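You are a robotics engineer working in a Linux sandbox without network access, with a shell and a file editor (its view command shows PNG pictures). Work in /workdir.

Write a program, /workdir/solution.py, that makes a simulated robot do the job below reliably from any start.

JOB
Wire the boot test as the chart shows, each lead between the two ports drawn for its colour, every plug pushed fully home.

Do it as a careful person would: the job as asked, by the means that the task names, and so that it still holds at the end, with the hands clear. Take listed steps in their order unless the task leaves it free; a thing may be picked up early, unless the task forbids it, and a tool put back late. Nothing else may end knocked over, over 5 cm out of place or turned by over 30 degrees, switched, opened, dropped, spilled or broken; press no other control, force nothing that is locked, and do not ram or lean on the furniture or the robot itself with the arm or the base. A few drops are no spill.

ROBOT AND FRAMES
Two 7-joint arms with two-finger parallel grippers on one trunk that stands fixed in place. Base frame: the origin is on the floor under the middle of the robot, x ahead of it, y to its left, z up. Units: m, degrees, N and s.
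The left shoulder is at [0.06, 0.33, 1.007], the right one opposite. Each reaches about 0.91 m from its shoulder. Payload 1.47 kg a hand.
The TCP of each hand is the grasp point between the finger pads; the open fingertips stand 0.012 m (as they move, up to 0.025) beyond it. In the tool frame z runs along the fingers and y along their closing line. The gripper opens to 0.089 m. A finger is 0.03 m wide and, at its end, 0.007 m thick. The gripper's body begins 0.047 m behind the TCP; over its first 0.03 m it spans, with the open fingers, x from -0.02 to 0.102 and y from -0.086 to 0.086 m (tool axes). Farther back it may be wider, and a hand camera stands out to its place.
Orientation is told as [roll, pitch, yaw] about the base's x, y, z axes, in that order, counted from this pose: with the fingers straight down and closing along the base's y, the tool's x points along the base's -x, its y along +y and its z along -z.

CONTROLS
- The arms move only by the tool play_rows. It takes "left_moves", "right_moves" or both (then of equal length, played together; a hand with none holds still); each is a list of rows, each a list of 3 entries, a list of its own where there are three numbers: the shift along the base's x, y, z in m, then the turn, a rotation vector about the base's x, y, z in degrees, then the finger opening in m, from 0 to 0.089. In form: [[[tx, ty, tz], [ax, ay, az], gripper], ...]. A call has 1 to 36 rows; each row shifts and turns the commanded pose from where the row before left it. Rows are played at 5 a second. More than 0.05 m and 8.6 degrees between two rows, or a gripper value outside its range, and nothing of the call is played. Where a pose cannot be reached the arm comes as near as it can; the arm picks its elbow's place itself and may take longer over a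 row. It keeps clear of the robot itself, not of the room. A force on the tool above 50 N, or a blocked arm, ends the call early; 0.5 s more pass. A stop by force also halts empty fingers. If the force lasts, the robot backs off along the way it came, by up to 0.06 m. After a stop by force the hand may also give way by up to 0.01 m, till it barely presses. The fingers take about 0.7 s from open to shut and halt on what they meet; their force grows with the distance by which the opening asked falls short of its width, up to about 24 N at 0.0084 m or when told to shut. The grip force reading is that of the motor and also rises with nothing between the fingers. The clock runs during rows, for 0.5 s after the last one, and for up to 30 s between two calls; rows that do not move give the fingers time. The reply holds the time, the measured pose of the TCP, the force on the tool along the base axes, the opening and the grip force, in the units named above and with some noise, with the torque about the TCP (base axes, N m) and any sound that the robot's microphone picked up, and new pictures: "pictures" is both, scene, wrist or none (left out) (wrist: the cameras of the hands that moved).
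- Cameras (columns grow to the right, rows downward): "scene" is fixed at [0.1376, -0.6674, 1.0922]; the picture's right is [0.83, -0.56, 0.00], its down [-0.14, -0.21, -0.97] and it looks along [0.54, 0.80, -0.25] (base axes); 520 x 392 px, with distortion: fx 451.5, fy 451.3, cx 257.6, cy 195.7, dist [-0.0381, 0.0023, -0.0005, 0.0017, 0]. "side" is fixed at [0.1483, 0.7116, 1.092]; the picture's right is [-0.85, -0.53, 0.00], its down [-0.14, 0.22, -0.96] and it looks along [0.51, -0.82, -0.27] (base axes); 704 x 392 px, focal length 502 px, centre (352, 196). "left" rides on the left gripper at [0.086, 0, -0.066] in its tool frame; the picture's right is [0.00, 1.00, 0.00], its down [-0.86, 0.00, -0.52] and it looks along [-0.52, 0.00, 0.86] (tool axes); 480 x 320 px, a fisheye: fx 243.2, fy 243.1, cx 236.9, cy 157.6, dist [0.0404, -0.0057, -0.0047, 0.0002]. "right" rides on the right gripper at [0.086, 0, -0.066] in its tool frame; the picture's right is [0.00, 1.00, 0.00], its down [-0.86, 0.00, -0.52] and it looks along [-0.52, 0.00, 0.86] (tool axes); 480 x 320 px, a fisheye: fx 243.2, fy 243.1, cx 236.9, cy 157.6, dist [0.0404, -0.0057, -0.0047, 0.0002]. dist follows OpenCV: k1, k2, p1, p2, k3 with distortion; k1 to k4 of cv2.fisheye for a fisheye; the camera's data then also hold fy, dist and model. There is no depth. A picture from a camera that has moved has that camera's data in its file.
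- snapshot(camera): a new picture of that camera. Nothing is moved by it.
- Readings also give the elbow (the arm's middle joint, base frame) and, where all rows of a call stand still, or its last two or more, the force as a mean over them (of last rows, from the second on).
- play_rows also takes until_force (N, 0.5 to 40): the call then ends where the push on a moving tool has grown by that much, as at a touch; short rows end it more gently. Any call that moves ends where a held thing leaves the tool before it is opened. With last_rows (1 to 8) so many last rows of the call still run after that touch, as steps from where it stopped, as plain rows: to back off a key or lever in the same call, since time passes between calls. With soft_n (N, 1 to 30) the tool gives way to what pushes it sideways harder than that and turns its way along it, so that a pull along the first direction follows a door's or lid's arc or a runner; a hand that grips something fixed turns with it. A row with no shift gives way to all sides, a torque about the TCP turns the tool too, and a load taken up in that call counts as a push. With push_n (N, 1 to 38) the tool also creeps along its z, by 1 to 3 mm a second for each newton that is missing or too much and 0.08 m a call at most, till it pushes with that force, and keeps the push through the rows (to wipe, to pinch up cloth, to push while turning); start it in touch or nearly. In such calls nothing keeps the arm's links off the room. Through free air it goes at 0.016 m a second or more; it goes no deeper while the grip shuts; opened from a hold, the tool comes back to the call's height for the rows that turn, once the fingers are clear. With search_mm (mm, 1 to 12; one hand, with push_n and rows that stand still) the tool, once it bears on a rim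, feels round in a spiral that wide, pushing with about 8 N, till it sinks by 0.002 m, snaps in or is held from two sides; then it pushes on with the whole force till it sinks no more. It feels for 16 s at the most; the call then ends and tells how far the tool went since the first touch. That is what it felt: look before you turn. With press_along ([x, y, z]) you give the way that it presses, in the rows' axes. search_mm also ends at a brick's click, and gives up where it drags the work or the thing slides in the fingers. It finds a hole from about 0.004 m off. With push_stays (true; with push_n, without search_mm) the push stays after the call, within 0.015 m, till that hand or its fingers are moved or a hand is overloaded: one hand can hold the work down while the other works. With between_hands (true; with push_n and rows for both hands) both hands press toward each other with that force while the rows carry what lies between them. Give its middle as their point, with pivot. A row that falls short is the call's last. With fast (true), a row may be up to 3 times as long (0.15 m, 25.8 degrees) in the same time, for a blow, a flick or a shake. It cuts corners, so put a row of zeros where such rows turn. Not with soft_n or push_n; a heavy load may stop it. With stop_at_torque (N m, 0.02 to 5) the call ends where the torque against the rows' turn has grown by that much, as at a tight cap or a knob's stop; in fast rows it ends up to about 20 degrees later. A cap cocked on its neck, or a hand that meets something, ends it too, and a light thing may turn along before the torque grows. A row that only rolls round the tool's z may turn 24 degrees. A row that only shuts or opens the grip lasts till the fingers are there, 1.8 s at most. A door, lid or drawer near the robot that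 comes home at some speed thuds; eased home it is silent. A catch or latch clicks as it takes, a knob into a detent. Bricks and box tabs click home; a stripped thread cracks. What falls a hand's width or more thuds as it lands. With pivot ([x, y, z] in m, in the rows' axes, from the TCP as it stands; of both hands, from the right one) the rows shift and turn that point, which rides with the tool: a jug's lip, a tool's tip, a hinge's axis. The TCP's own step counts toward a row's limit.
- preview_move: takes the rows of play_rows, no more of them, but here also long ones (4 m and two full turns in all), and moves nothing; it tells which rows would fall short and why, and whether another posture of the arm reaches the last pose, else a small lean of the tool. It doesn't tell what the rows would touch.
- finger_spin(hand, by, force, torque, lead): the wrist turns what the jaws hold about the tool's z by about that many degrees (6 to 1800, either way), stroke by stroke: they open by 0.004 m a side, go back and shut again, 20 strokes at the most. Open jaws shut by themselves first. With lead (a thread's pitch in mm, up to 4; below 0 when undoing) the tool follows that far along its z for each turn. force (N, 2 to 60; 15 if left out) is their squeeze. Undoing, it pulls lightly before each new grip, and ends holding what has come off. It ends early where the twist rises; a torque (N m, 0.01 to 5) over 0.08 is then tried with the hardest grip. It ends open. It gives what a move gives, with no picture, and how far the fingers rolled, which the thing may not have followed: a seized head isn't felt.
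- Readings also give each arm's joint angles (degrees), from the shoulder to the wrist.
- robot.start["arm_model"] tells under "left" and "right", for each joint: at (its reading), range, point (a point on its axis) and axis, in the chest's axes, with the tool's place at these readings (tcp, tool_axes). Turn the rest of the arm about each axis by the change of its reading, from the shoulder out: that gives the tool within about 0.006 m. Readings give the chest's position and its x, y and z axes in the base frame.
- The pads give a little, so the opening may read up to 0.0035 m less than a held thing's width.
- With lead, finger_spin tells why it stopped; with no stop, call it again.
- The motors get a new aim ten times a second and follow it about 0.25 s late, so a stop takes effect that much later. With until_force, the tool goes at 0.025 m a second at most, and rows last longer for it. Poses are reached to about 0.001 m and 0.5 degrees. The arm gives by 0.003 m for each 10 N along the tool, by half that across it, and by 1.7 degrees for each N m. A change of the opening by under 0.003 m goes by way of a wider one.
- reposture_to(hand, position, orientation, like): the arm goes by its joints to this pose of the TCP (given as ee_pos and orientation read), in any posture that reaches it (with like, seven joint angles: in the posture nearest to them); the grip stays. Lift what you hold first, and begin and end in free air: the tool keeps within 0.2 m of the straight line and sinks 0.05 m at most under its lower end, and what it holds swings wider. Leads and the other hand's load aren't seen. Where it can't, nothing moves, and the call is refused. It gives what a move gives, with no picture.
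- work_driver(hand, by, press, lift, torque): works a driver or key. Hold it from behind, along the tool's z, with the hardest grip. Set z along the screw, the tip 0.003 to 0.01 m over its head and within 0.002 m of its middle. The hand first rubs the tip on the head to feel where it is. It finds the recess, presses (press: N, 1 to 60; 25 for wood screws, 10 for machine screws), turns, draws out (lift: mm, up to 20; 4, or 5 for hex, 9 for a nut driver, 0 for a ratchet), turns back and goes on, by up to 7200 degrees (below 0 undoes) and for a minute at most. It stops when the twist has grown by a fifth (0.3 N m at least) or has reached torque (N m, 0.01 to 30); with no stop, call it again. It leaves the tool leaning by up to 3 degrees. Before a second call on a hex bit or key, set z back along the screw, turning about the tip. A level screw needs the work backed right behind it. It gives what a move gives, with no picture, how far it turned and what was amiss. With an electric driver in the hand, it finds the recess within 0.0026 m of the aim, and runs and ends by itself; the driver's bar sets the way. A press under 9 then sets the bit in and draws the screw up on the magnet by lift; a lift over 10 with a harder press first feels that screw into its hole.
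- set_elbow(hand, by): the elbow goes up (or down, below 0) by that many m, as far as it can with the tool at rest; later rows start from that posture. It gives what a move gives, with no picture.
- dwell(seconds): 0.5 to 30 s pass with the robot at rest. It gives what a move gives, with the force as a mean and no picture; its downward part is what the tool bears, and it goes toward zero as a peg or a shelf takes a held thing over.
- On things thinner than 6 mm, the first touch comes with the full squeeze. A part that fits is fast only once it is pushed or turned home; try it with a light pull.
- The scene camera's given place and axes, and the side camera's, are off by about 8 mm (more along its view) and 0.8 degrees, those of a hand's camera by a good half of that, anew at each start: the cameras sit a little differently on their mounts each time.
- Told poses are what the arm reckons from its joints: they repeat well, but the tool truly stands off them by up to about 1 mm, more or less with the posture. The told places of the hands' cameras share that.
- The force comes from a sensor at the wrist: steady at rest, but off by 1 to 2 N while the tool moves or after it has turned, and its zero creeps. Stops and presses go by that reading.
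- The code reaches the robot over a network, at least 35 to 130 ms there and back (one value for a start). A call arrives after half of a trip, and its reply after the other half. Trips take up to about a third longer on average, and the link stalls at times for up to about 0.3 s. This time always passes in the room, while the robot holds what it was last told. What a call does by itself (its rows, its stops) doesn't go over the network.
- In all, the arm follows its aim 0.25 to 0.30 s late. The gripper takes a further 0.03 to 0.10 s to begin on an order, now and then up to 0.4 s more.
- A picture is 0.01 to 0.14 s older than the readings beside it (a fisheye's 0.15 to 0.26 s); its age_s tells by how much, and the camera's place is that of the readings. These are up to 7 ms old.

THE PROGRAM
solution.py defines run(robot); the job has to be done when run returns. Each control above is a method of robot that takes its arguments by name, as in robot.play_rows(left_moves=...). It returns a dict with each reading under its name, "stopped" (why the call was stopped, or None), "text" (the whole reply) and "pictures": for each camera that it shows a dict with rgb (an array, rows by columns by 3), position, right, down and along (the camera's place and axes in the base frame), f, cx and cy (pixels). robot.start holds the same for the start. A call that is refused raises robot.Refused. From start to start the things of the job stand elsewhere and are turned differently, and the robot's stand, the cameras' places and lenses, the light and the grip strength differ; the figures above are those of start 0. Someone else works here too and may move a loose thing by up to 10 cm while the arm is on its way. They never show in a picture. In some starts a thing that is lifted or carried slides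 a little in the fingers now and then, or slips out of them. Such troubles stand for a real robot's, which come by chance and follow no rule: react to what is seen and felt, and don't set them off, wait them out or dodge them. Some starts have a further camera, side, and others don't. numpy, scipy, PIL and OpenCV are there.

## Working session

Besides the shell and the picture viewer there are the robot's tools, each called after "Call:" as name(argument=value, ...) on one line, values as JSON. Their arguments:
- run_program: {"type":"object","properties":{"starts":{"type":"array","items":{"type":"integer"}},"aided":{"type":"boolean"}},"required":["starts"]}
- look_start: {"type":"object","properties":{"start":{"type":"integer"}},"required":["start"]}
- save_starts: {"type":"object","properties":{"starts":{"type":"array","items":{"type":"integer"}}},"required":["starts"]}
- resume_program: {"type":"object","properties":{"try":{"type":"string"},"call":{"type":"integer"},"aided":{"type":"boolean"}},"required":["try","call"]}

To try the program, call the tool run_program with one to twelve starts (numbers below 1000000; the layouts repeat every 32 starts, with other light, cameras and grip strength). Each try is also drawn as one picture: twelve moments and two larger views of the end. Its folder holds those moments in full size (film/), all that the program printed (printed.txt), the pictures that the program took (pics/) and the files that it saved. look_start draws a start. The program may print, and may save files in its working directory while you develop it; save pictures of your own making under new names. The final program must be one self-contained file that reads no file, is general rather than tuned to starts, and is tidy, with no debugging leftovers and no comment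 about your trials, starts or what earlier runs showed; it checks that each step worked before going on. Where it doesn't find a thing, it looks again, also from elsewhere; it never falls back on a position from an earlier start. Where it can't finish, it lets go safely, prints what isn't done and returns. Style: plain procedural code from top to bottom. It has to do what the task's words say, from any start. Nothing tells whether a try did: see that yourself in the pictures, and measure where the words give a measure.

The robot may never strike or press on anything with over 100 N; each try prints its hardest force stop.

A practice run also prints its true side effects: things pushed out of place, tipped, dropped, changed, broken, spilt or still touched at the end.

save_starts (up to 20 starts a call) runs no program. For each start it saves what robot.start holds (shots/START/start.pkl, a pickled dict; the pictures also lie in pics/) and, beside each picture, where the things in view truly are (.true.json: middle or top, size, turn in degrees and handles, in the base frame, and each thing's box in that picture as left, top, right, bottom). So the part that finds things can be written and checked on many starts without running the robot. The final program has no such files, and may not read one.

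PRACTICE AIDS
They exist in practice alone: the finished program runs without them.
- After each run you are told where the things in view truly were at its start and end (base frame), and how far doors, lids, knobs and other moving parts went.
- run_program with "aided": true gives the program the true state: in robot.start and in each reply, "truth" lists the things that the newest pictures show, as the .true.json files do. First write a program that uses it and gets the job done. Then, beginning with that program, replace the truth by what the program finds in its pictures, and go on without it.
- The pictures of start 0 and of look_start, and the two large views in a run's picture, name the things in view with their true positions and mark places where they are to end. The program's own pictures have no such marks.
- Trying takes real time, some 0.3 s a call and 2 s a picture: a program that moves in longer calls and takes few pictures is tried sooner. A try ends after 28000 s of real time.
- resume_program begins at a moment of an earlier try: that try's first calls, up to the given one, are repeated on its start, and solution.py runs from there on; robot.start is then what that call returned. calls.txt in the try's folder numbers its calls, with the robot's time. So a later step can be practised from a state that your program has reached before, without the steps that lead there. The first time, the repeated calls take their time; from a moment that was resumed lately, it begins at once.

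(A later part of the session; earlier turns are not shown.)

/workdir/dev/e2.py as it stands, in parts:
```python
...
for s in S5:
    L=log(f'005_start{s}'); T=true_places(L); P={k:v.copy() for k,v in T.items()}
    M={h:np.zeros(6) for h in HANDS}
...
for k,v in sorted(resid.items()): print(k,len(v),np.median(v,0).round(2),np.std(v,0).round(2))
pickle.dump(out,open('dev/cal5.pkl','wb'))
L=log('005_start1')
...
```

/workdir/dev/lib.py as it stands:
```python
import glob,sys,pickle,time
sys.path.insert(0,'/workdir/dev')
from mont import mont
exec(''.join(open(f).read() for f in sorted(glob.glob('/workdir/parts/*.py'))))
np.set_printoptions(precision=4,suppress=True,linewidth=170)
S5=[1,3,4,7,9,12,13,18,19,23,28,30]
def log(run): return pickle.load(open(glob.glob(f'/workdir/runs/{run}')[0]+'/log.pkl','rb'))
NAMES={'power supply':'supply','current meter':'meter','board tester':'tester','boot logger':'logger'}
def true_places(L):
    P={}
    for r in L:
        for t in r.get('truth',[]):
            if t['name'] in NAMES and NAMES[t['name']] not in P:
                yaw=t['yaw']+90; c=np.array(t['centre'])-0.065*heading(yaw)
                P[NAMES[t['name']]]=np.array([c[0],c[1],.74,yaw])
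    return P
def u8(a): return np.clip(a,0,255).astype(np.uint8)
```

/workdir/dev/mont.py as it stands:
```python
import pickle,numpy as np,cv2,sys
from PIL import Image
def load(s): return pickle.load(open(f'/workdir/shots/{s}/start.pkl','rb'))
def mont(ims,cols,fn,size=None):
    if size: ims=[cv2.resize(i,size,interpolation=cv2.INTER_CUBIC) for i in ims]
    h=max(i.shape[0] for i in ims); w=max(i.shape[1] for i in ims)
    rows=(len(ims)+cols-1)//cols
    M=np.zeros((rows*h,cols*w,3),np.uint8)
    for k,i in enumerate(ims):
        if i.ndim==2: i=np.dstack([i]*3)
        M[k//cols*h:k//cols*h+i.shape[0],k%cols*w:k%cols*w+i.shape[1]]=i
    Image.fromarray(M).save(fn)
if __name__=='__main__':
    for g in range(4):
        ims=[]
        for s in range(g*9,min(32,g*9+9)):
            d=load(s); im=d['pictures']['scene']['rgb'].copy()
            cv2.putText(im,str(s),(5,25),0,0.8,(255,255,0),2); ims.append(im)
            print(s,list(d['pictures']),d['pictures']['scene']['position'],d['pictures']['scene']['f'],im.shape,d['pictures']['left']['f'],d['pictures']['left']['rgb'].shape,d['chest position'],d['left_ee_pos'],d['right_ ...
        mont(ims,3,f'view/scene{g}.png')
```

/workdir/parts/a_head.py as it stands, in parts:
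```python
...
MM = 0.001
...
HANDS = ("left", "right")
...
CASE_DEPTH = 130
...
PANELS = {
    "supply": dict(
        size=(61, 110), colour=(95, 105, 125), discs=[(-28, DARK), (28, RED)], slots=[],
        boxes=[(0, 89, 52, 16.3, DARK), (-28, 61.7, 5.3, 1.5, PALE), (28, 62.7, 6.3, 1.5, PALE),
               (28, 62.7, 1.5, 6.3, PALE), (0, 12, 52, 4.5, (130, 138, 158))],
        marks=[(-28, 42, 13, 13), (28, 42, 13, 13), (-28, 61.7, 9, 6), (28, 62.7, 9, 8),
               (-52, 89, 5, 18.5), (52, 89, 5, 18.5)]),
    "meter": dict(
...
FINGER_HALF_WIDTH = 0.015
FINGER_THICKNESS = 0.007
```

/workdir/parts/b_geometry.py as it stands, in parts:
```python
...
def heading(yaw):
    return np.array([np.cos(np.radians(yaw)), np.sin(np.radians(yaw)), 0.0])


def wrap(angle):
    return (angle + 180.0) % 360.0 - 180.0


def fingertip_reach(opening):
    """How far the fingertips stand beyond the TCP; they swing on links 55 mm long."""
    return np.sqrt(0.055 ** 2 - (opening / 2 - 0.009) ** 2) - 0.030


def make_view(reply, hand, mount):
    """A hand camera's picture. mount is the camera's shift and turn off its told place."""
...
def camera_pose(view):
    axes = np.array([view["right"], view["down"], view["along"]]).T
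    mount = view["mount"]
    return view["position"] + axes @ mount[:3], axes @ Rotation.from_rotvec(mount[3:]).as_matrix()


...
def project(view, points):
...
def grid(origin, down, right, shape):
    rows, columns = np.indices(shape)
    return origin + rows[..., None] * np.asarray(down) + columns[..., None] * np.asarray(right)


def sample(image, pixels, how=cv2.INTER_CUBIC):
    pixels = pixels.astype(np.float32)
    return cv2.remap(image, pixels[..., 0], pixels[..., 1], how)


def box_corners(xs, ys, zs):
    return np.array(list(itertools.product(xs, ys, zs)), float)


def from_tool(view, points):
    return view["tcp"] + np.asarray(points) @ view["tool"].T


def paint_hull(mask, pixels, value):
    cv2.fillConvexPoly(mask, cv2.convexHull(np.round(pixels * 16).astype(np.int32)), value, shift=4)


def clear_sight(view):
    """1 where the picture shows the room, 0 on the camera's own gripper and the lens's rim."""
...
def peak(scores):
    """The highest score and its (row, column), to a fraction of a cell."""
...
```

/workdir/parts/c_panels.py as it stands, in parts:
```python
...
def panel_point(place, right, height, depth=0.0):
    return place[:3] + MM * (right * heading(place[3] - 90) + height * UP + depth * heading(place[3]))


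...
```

View /workdir/view/a.png

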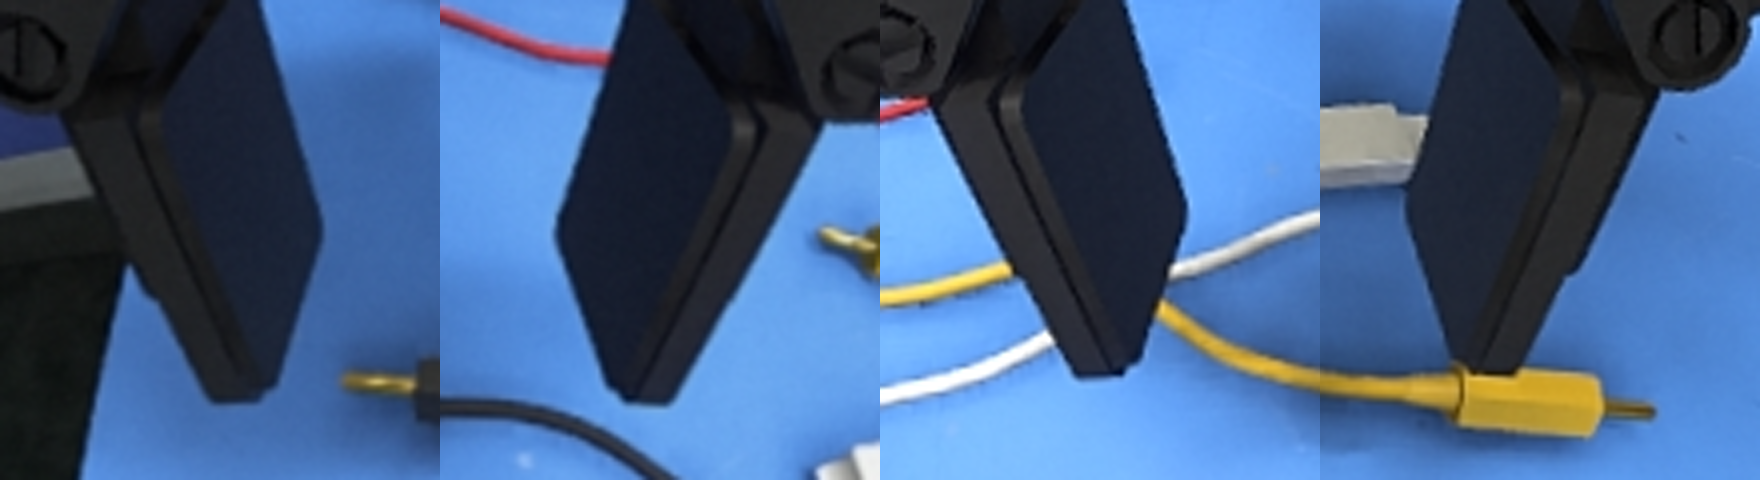

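```bash
cd /workdir; sed -i 's/(0, 89, 52, 16.3, DARK)/(0, 88.5, 52.3, 16.3, DARK)/; s/(-52, 89, 5, 18.5), (52, 89, 5, 18.5)/(-52.3, 88.5, 5, 18.5), (52.3, 88.5, 5, 18.5)/; s/, 82, /, 81.5, /g; s/, 61.7, /, 61.6, /g' parts/a_head.py
cat >> parts/c_panels.py <<'E'
def sight_finger_edges(view):
    """Points on the outline of the open fingers: (point in the tool frame, normal, pixel)."""
    half, tip = view["opening"] / 2, fingertip_reach(view["opening"])
    brightness = view["rgb"].mean(2)
    offsets = np.arange(-6, 6.1, 0.25)
    sightings = []
    for side, (first, last, outward) in itertools.product((1, -1), FINGER_EDGES):
        mirror = np.array([1, side, 1])
        for spot in np.linspace(first, last, 4):
            point = (spot * MM + [0, half, tip]) * mirror
            nearby = point + 1e-5 * mirror * [[0, 0, 0], np.subtract(last, first), outward]
            pixel, ahead, outside = project(view, from_tool(view, nearby))
            normal = (ahead - pixel)[::-1] * [1, -1] / np.linalg.norm(ahead - pixel)
            normal *= np.sign(normal @ (outside - pixel))
            profile = sample(brightness, (pixel + offsets[:, None] * normal)[None])[0]
            _, (cell,) = peak(ndimage.gaussian_filter1d(profile, 3, order=1))
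            if profile[-6:].min() > 1.8 * profile[:6].max() + 10 and 8 < cell < len(offsets) - 9:
                sightings.append((point, normal, pixel + (offsets[0] + 0.25 * cell) * normal))
    return sightings


def edge_errors(view, sightings):
    points, normals, pixels = (np.array(column) for column in zip(*sightings))
    return np.sum((project(view, from_tool(view, points)) - pixels) * normals, 1)


E
sed -i 's/^FINGER_THICKNESS = 0.007/&\n# Edges of a finger that its camera sees: both ends and the outward side, in mm from the middle of the pad'"'"'s tip.\nFINGER_EDGES = [((-15, 0, -24), (-15, 0, -4), (0, -1, 0)), ((-11, 0, 0), (11, 0, 0), (0, -1, 0)),\n                ((15, 3.5, 0), (15, 5.5, 0), (0, 0, 1)), ((15, 7, -9), (15, 7, -2), (0, 1, 0))]/' parts/a_head.py
cat > dev/e3.py <<'E'
from lib import *
C=pickle.load(open('dev/cal5.pkl','rb'))
A=[]
for s in S5:
    if s==9: continue
    L=log(f'005_start{s}'); M,P=C[s]
    for h in HANDS:
        e={}
        for i in (3,7,9):
            v=make_view(L[i],h,M[h]); q=sight_finger_edges(v); 
            if not q: continue
            er=edge_errors(v,q)
            for (p,n,px),x in zip(q,er):
                y=abs(p[1])-v['opening']/2
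                k=0 if p[0]<-.0145 else 1 if y<.001 else 2 if y<.006 else 3
                o=np.array(FINGER_EDGES[k][2])*[1,np.sign(p[1]),1]
                g=(project(v,from_tool(v,p+o*MM))-project(v,from_tool(v,p)))@n
                e.setdefault((k,p[1]>0),[]).append(-x/g)
        a=[np.median(e.get((k,b),[np.nan])) for k in range(4) for b in (False,True)]
        A.append(a); print(s,h,np.round(a,2),round(np.mean([np.std(x) for x in e.values()]),2))
print(np.nanmean(A,0),np.nanstd(A,0))
E
python3 dev/e2.py | grep '\[\[' | cut -c1-60; python3 dev/e3.py
```

```text
   [[0.0, 0.2, 0.3, 0.0], [0.1, 0.3, 0.3, 0.1], [0.2, 0.5, 0
   [[1.0, -0.6, 0.5, 0.1], [0.8, -0.6, 0.5, 0.1], [0.6, -0.3
   [[-0.5, -1.2, 0.1, 0.3], [-0.7, -0.6, 0.1, -0.2], [-0.9, 
   [[-0.3, -0.2, -0.5, -0.1], [-0.7, -0.3, -0.5, -0.0], [-1.
   [[-0.3, 41.9, 0.7, 0.1], [0.1, 41.9, 0.7, 0.2], [0.5, 42.
   [[-0.2, -0.4, -0.6, -0.0], [-0.3, -0.2, -0.6, 0.1], [-0.3
   [[-0.4, -1.1, -0.7, -0.1], [-0.7, -1.0, -0.7, 0.0], [-0.8
   [[0.1, 0.3, -0.2, -0.1], [0.2, 0.0, -0.2, -0.0], [0.1, 0.
   [[0.2, 0.6, -0.4, -0.4], [0.0, 0.1, -0.4, 0.0], [0.1, 0.3
   [[-0.3, -0.1, -0.6, -0.5], [-0.1, -0.9, -0.6, 0.2], [-0.0
   [[-0.4, 0.7, -0.6, 0.1], [-0.2, 0.7, -0.6, 0.2], [-0.0, 0
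   [[0.4, 0.5, 0.5, 0.0], [0.2, 0.6, 0.5, -0.1], [0.2, 1.0, 
1 left [-0.71  0.08 -1.38 -0.43 -1.37 -1.48  1.01  0.32] 0.13
1 right [ 0.85 -0.88 -0.07 -1.75 -2.11 -2.31 -0.53  0.86] 0.25
3 left [ 0.51 -0.84 -0.25 -1.5  -2.12 -1.85  0.07  1.01] 0.28
3 right [-0.19 -0.   -1.57 -1.54 -2.84 -2.35 -0.04 -0.14] 0.43
4 left [-0.88 -0.35 -1.06 -0.26 -0.77 -0.82  1.24  0.48] 0.24
4 right [-0.49  0.44 -1.45 -0.52 -2.41 -2.62  0.42 -1.18] 0.36
7 left [ 0.13 -0.89 -0.02 -1.03 -0.12 -0.73  0.25  1.26] 0.2
7 right [ 0.98 -1.72  0.97 -1.21 -0.33 -0.28 -0.59  2.12] 0.35
12 left [-1.07 -0.15 -0.67  0.37  0.21  0.31  1.57  0.51] 0.34
12 right [-0.42 -0.38  0.27  0.12  0.94  0.75  0.91  1.21] 0.28
13 left [-1.   -0.2  -0.74  0.28  0.13  0.29  1.44  0.65] 0.14
13 right [-0.24 -0.42  0.12 -0.3  -0.01 -1.03  0.56  0.67] 0.26
18 left [-0.36 -0.91 -0.44 -1.02 -0.9  -0.79  0.59  1.18] 0.25
18 right [ 0.61 -1.11  0.23 -1.57 -1.48 -0.96 -0.37  1.61] 0.29
19 left [-0.24 -0.4  -1.23 -0.95 -1.96 -1.96  0.31  0.28] 0.19
19 right [ 0.48 -1.23 -0.21 -1.87   nan -1.2  -0.02  1.57] 0.4
23 left [-0.88 -0.07 -0.92 -0.09 -1.07 -0.5   1.08  0.6 ] 0.2
23 right [-0.71 -0.22 -0.62  0.18 -0.29 -0.3   1.09  0.52] 0.31
28 left [ 0.46 -1.15  0.22 -1.28 -0.96 -0.45 -0.05  1.61] 0.2
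28 right [ 1.27 -1.76  0.98 -1.66 -0.9  -0.75 -0.98  2.  ] 0.16
30 left [-0.45 -0.73 -0.38 -0.71 -0.27 -0.35  0.86  1.09] 0.29
30 right [-0.18 -0.14 -1.4  -1.57   nan   nan -0.17  0.23] 0.21
[-0.1157 -0.5922 -0.4377 -0.8324 -0.9313 -0.9227  0.3931  0.8388] [0.6653 0.5622 0.726  0.7113 0.9728 0.8883 0.6868 0.7292]
```

```bash
cd /workdir; python3 - <<'E'
s=open('parts/a_head.py').read()
a=s.index('FINGER_EDGES = '); 
s=s[:a]+'''FINGER_EDGES = [((-15, 0.35, -24), (-15, 0.35, -4), (0, -1, 0)), ((-11, 0.6, 0), (11, 0.6, 0), (0, -1, 0)),
                ((15, 3.5, -0.9), (15, 5.5, -0.9), (0, 0, 1)), ((15, 7.6, -9), (15, 7.6, -3), (0, 1, 0))]

# Plugs: the body's length, width and thickness, and the length of the metal end.
BANANA = dict(length=0.030, width=0.014, thickness=0.012, pin=0.016)
DATA = dict(length=0.030, width=0.017, thickness=0.009, pin=0.009)
PLUGS = {"red": BANANA, "yellow": BANANA, "white": DATA, "black": BANANA}
SPANS = {"red": 0.335, "yellow": 0.335, "white": 0.335, "black": 0.50}
COLOURS = {"red": (200, 50, 50), "yellow": (205, 170, 45), "white": (215, 215, 215), "black": (45, 45, 48)}
BENCH_COLOUR = (75, 138, 230)


'''
open('parts/a_head.py','w').write(s)
E
cat > parts/d_leads.py <<'E'
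# ---------------------------------------------------------------- leads
# A plan is the bench seen from above, 1 mm a cell: rows run along x, columns along y.

def to_cells(plan, points):
    return (np.asarray(points)[..., :2] - plan["origin"][:2]) / MM


def read_plan(plan, layer, points):
    cells = to_cells(plan, points)
    return ndimage.map_coordinates(layer, [cells[..., 0], cells[..., 1]], np.float32, order=1)


def plug_area(plug, along, across):
    """Points beside a plug, given in mm from its body's middle."""
    ahead, aside = np.meshgrid(along, across, indexing="ij")
    return plug["at"] + MM * (ahead[..., None] * heading(plug["yaw"]) + aside[..., None] * heading(plug["yaw"] + 90))


def case_corners(name, place, margin=0.0):
    half, height = PANELS[name]["size"]
    corners = box_corners((-half - margin, half + margin), (0, height + margin), (-margin, CASE_DEPTH))
    return np.array([panel_point(place, *corner) for corner in corners])


def disc(diameter):
    return cv2.getStructuringElement(cv2.MORPH_ELLIPSE, (diameter, diameter))


def split_colours(image, seen):
    """Where the bench is, and how much of each cell each lead's colour covers."""
    red, green, blue = cv2.split(cv2.GaussianBlur(image, (0, 0), 1.0))
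    bluish = seen & (blue > 1.5 * red + 15) & (green > 1.25 * red + 5) & (green > 0.42 * blue)
    bare = cv2.erode(bluish.astype(np.uint8), disc(7)).astype(np.float32)
    total, weight = 1e-6 * np.float32(BENCH_COLOUR), 1e-6
    for size, share in ((21, 1.0), (81, 0.02)):
        total = total + share * cv2.blur(image * bare[..., None], (size, size))
        weight = weight + share * cv2.blur(bare, (size, size))[..., None]
    ground = total / weight
    light = ground[..., :2].sum(2, keepdims=True) / sum(BENCH_COLOUR[:2])
    shares, misfits = [], []
    for colour in COLOURS.values():
        contrast = np.minimum(light * np.float32(colour), 255) - ground
        share = np.maximum(np.sum((image - ground) * contrast, 2) / np.sum(contrast ** 2, 2), 0)
        shares.append(np.minimum(share, 1))
        misfits.append(np.sum((image - ground - share[..., None] * contrast) ** 2, 2))
    bench = cv2.morphologyEx(np.pad(cv2.dilate(bare, disc(7)), 25), cv2.MORPH_CLOSE, np.ones((45, 45)))
    bench = (cv2.erode(bench, disc(5))[25:-25, 25:-25] > 0) & seen
    best = np.argmin(misfits, 0)
    return bench, {name: shares[i] * (best == i) * bench for i, name in enumerate(COLOURS)}


def make_plan(views, solids, origin, shape):
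    """Joins views into one plan; each cell comes from the nearest camera that sees the bench there."""
    plan = dict(origin=origin, bench=np.zeros(shape, bool), image=np.zeros(shape + (3,), np.float32),
                cover={name: np.zeros(shape, np.float32) for name in COLOURS})
    points = grid(origin, [MM, 0, 0], [0, MM, 0], shape)
    nearest = np.full(shape, np.inf)
    for view in views:
        camera, pixels = camera_pose(view)[0], project(view, points)
        seen = sample(clear_sight(view), pixels, cv2.INTER_NEAREST)
        for corners in solids:
            drop = np.maximum(camera[2] - corners[:, 2:], 0.01)
            paint_hull(seen, to_cells(plan, camera + (corners - camera) * (camera[2] - origin[2]) / drop)[:, ::-1], 0)
        image = sample(view["rgb"], pixels)
        bench, cover = split_colours(image, seen > 0)
        distance = np.linalg.norm(points - camera, axis=2)
        use = bench & (distance < nearest)
        nearest[use], plan["bench"][use], plan["image"][use] = distance[use], True, image[use]
        for name in COLOURS:
            plan["cover"][name][use] = cover[name][use]
    return plan


def fit_plug(plan, colour, at):
    """Fits a plug's body to the patch of its colour near a point; the cable tells which end is the rear."""
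    cover, shape = plan["cover"][colour], PLUGS[colour]
    points = plug_area(dict(at=at, yaw=0), np.arange(-30, 31), np.arange(-30, 31))
    patch = np.clip(read_plan(plan, cover, points) * 2 - 0.5, 0, 1)

    def body(x):
        offsets = (points - at) / MM - [x[0], x[1], 0]
        ends = shape["length"] / MM / 2 + 2 - abs(offsets @ heading(x[2]))
        sides = shape["width"] / MM / 2 + 0.5 - abs(offsets @ heading(x[2] + 90))
        return np.clip(0.5 + ends / 4, 0, 1) * np.clip(0.5 + sides / 3, 0, 1)

    guesses = [np.append(shift * heading(yaw)[:2], yaw) for yaw in range(0, 180, 15) for shift in (-8, 0, 8)]
    guess = max(guesses, key=lambda x: np.sum(body(x) * patch))
    x = least_squares(lambda x: (body(x) - patch).ravel(), guess, x_scale=[1, 1, 4]).x
    ways = [dict(colour=colour, at=at + [x[0] * MM, x[1] * MM, 0], yaw=wrap(x[2] + flip),
                 score=np.sum(body(x) * patch) / np.sum(body(x))) for flip in (0, 180)]

    def tail(plug):
        near = read_plan(plan, cover, plug_area(plug, np.arange(-30, -20), np.arange(-4, 5)))
        far = read_plan(plan, cover, plug_area(plug, np.arange(-46, -35), np.arange(-14, 15)))
        return near.max(1).mean() * (0.5 + far.max(1).mean())

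    return max(ways, key=tail)


def find_plugs(plan, colour):
    """The plugs of a colour that lie on the bench, the clearest first."""
    thick = cv2.filter2D(np.clip(plan["cover"][colour] * 2 - 0.5, 0, 1), -1, disc(15) / disc(15).sum())
    thick = cv2.GaussianBlur(thick, (0, 0), 2)
    plugs = []
    for _ in range(6):
        row, column = np.unravel_index(np.argmax(thick), thick.shape)
        if thick[row, column] < 0.45:
            break
        plug = fit_plug(plan, colour, plan["origin"] + [row * MM, column * MM, 0])
        cv2.circle(thick, (int(column), int(row)), 18, 0, -1)
        if plug["score"] > 0.55 and all(np.linalg.norm(plug["at"] - other["at"]) > 0.014 for other in plugs):
            plugs.append(plug)
    return sorted(plugs, key=lambda plug: -plug["score"])


E
cat > dev/e4.py <<'E'
from lib import *
C=pickle.load(open('dev/cal5.pkl','rb'))
ims=[]
for s in S5:
    L=log(f'005_start{s}'); M,P=C[s]
    m=P['meter']; t=time.time()
    plan=make_plan([make_view(L[2],h,M[h]) for h in HANDS],[case_corners(n,p,3) for n,p in P.items()],m[:3]+[-.33,-.6,.005],(380,900))
    im=np.zeros((380,900,3))+plan['bench'][...,None]*np.array([0,0,120])
    out=[]
    for c in COLOURS:
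        im+=plan['cover'][c][...,None]*(np.array(COLOURS[c] if c!='black' else (0,255,0))-[0,0,120])
        T=[x for x in L[0]['truth'] if x['name']==c+' plug']
        for p in find_plugs(plan,c):
            x=min(T,key=lambda x:np.linalg.norm(x['centre']-p['at'])); yaw=x['yaw']+90
            d=(p['at']-(x['centre']-heading(yaw)*PLUGS[c]['pin']/2))*1000
            out.append(f"{c[0]} {p['score']:.2f} {d@heading(yaw):.0f} {d@heading(yaw+90):.0f} {wrap(p['yaw']-yaw):.0f}")
    print(s,round(time.time()-t,1),' | '.join(out))
    if s in (7,12,13,19): ims+=[u8(plan['image'])[::-1,::-1],u8(im)[::-1,::-1]]
mont(ims,2,'view/a.png')
E
python3 dev/e4.py
```

```text
1 1.1 r 0.90 0 -2 -0 | r 0.88 -4 1 -1 | y 0.84 -1 1 1 | y 0.83 -2 -1 1 | w 0.88 -2 -2 1 | w 0.86 -1 2 -0 | b 0.85 -2 1 -0 | b 0.81 -1 -1 1
3 1.1 r 0.90 -1 -2 -1 | r 0.81 -2 1 -2 | y 0.87 -1 -2 1 | y 0.82 -1 1 3 | w 0.91 -1 2 1 | w 0.83 -3 -3 1 | b 0.80 1 1 -1 | b 0.79 -2 -1 -0
4 0.9 r 0.93 -1 1 0 | r 0.84 -2 -0 -0 | y 0.92 -2 -1 3 | y 0.91 -1 1 1 | w 0.88 -1 1 -1 | w 0.87 -3 -1 0 | b 0.84 1 -0 -0 | b 0.80 -2 -0 -0
7 1.0 r 0.88 -3 1 -1 | r 0.86 -1 -0 1 | y 0.82 -2 -0 0 | y 0.72 -4 0 -1 | w 0.86 -2 -1 1 | w 0.81 -3 0 3 | b 0.91 -3 1 -1 | b 0.90 -0 -0 -1
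9 1.1 r 0.93 -40 19 1 | r 0.86 40 -6 1 | y 0.89 -43 10 -2 | y 0.87 39 -4 4 | w 0.88 38 -10 1 | w 0.85 -41 12 -0 | b 0.90 -41 9 2 | b 0.84 39 -8 0
12 0.8 r 0.93 -2 3 0 | r 0.88 -1 -1 0 | y 0.92 -1 1 2 | y 0.89 -2 -2 3 | w 0.93 -2 0 9 | w 0.89 -1 1 -0 | b 0.85 0 1 1 | b 0.84 -1 -0 1
13 1.1 r 0.86 -2 -1 1 | r 0.83 -3 1 -4 | y 0.85 -1 -0 1 | y 0.84 -2 -0 -4 | w 0.85 -0 2 -1 | w 0.83 -5 -1 0 | b 0.95 -3 -0 -1 | b 0.84 -0 -0 0 | b 0.77 -17 1 168
18 0.9 r 0.92 -1 -3 -2 | r 0.87 -3 2 -2 | y 0.85 -1 1 1 | y 0.66 -4 1 -176 | w 0.93 -3 1 -2 | w 0.90 -1 -2 -0 | b 0.83 0 -1 1 | b 0.82 -2 1 0
19 0.9 r 0.90 -1 1 1 | r 0.81 -0 -0 -0 | y 0.88 -0 -1 -0 | y 0.86 -0 2 -1 | w 0.85 -1 3 -1 | w 0.85 -3 -2 2 | b 0.83 -0 1 0 | b 0.79 -2 -0 1
23 0.8 r 0.91 -2 1 -2 | r 0.91 -1 -1 -1 | y 0.87 -0 2 0 | y 0.82 -1 -1 8 | w 0.91 -4 -0 2 | w 0.82 0 2 2 | b 0.87 -1 -0 -0 | b 0.83 0 1 0
28 0.8 r 0.93 -1 -1 -0 | r 0.92 -3 2 -3 | y 0.85 -3 2 -2 | y 0.85 -1 -0 -1 | w 0.88 -1 2 -1 | w 0.84 -2 -2 -0 | b 0.92 -1 -0 2 | b 0.86 0 1 0
30 0.7 r 0.86 -1 -1 -0 | r 0.82 -4 1 1 | y 0.87 1 -1 3 | y 0.84 -3 2 -2 | w 0.92 -0 -2 1 | w 0.90 -2 1 1 | b 0.85 -1 2 1 | b 0.81 -1 -0 1
```

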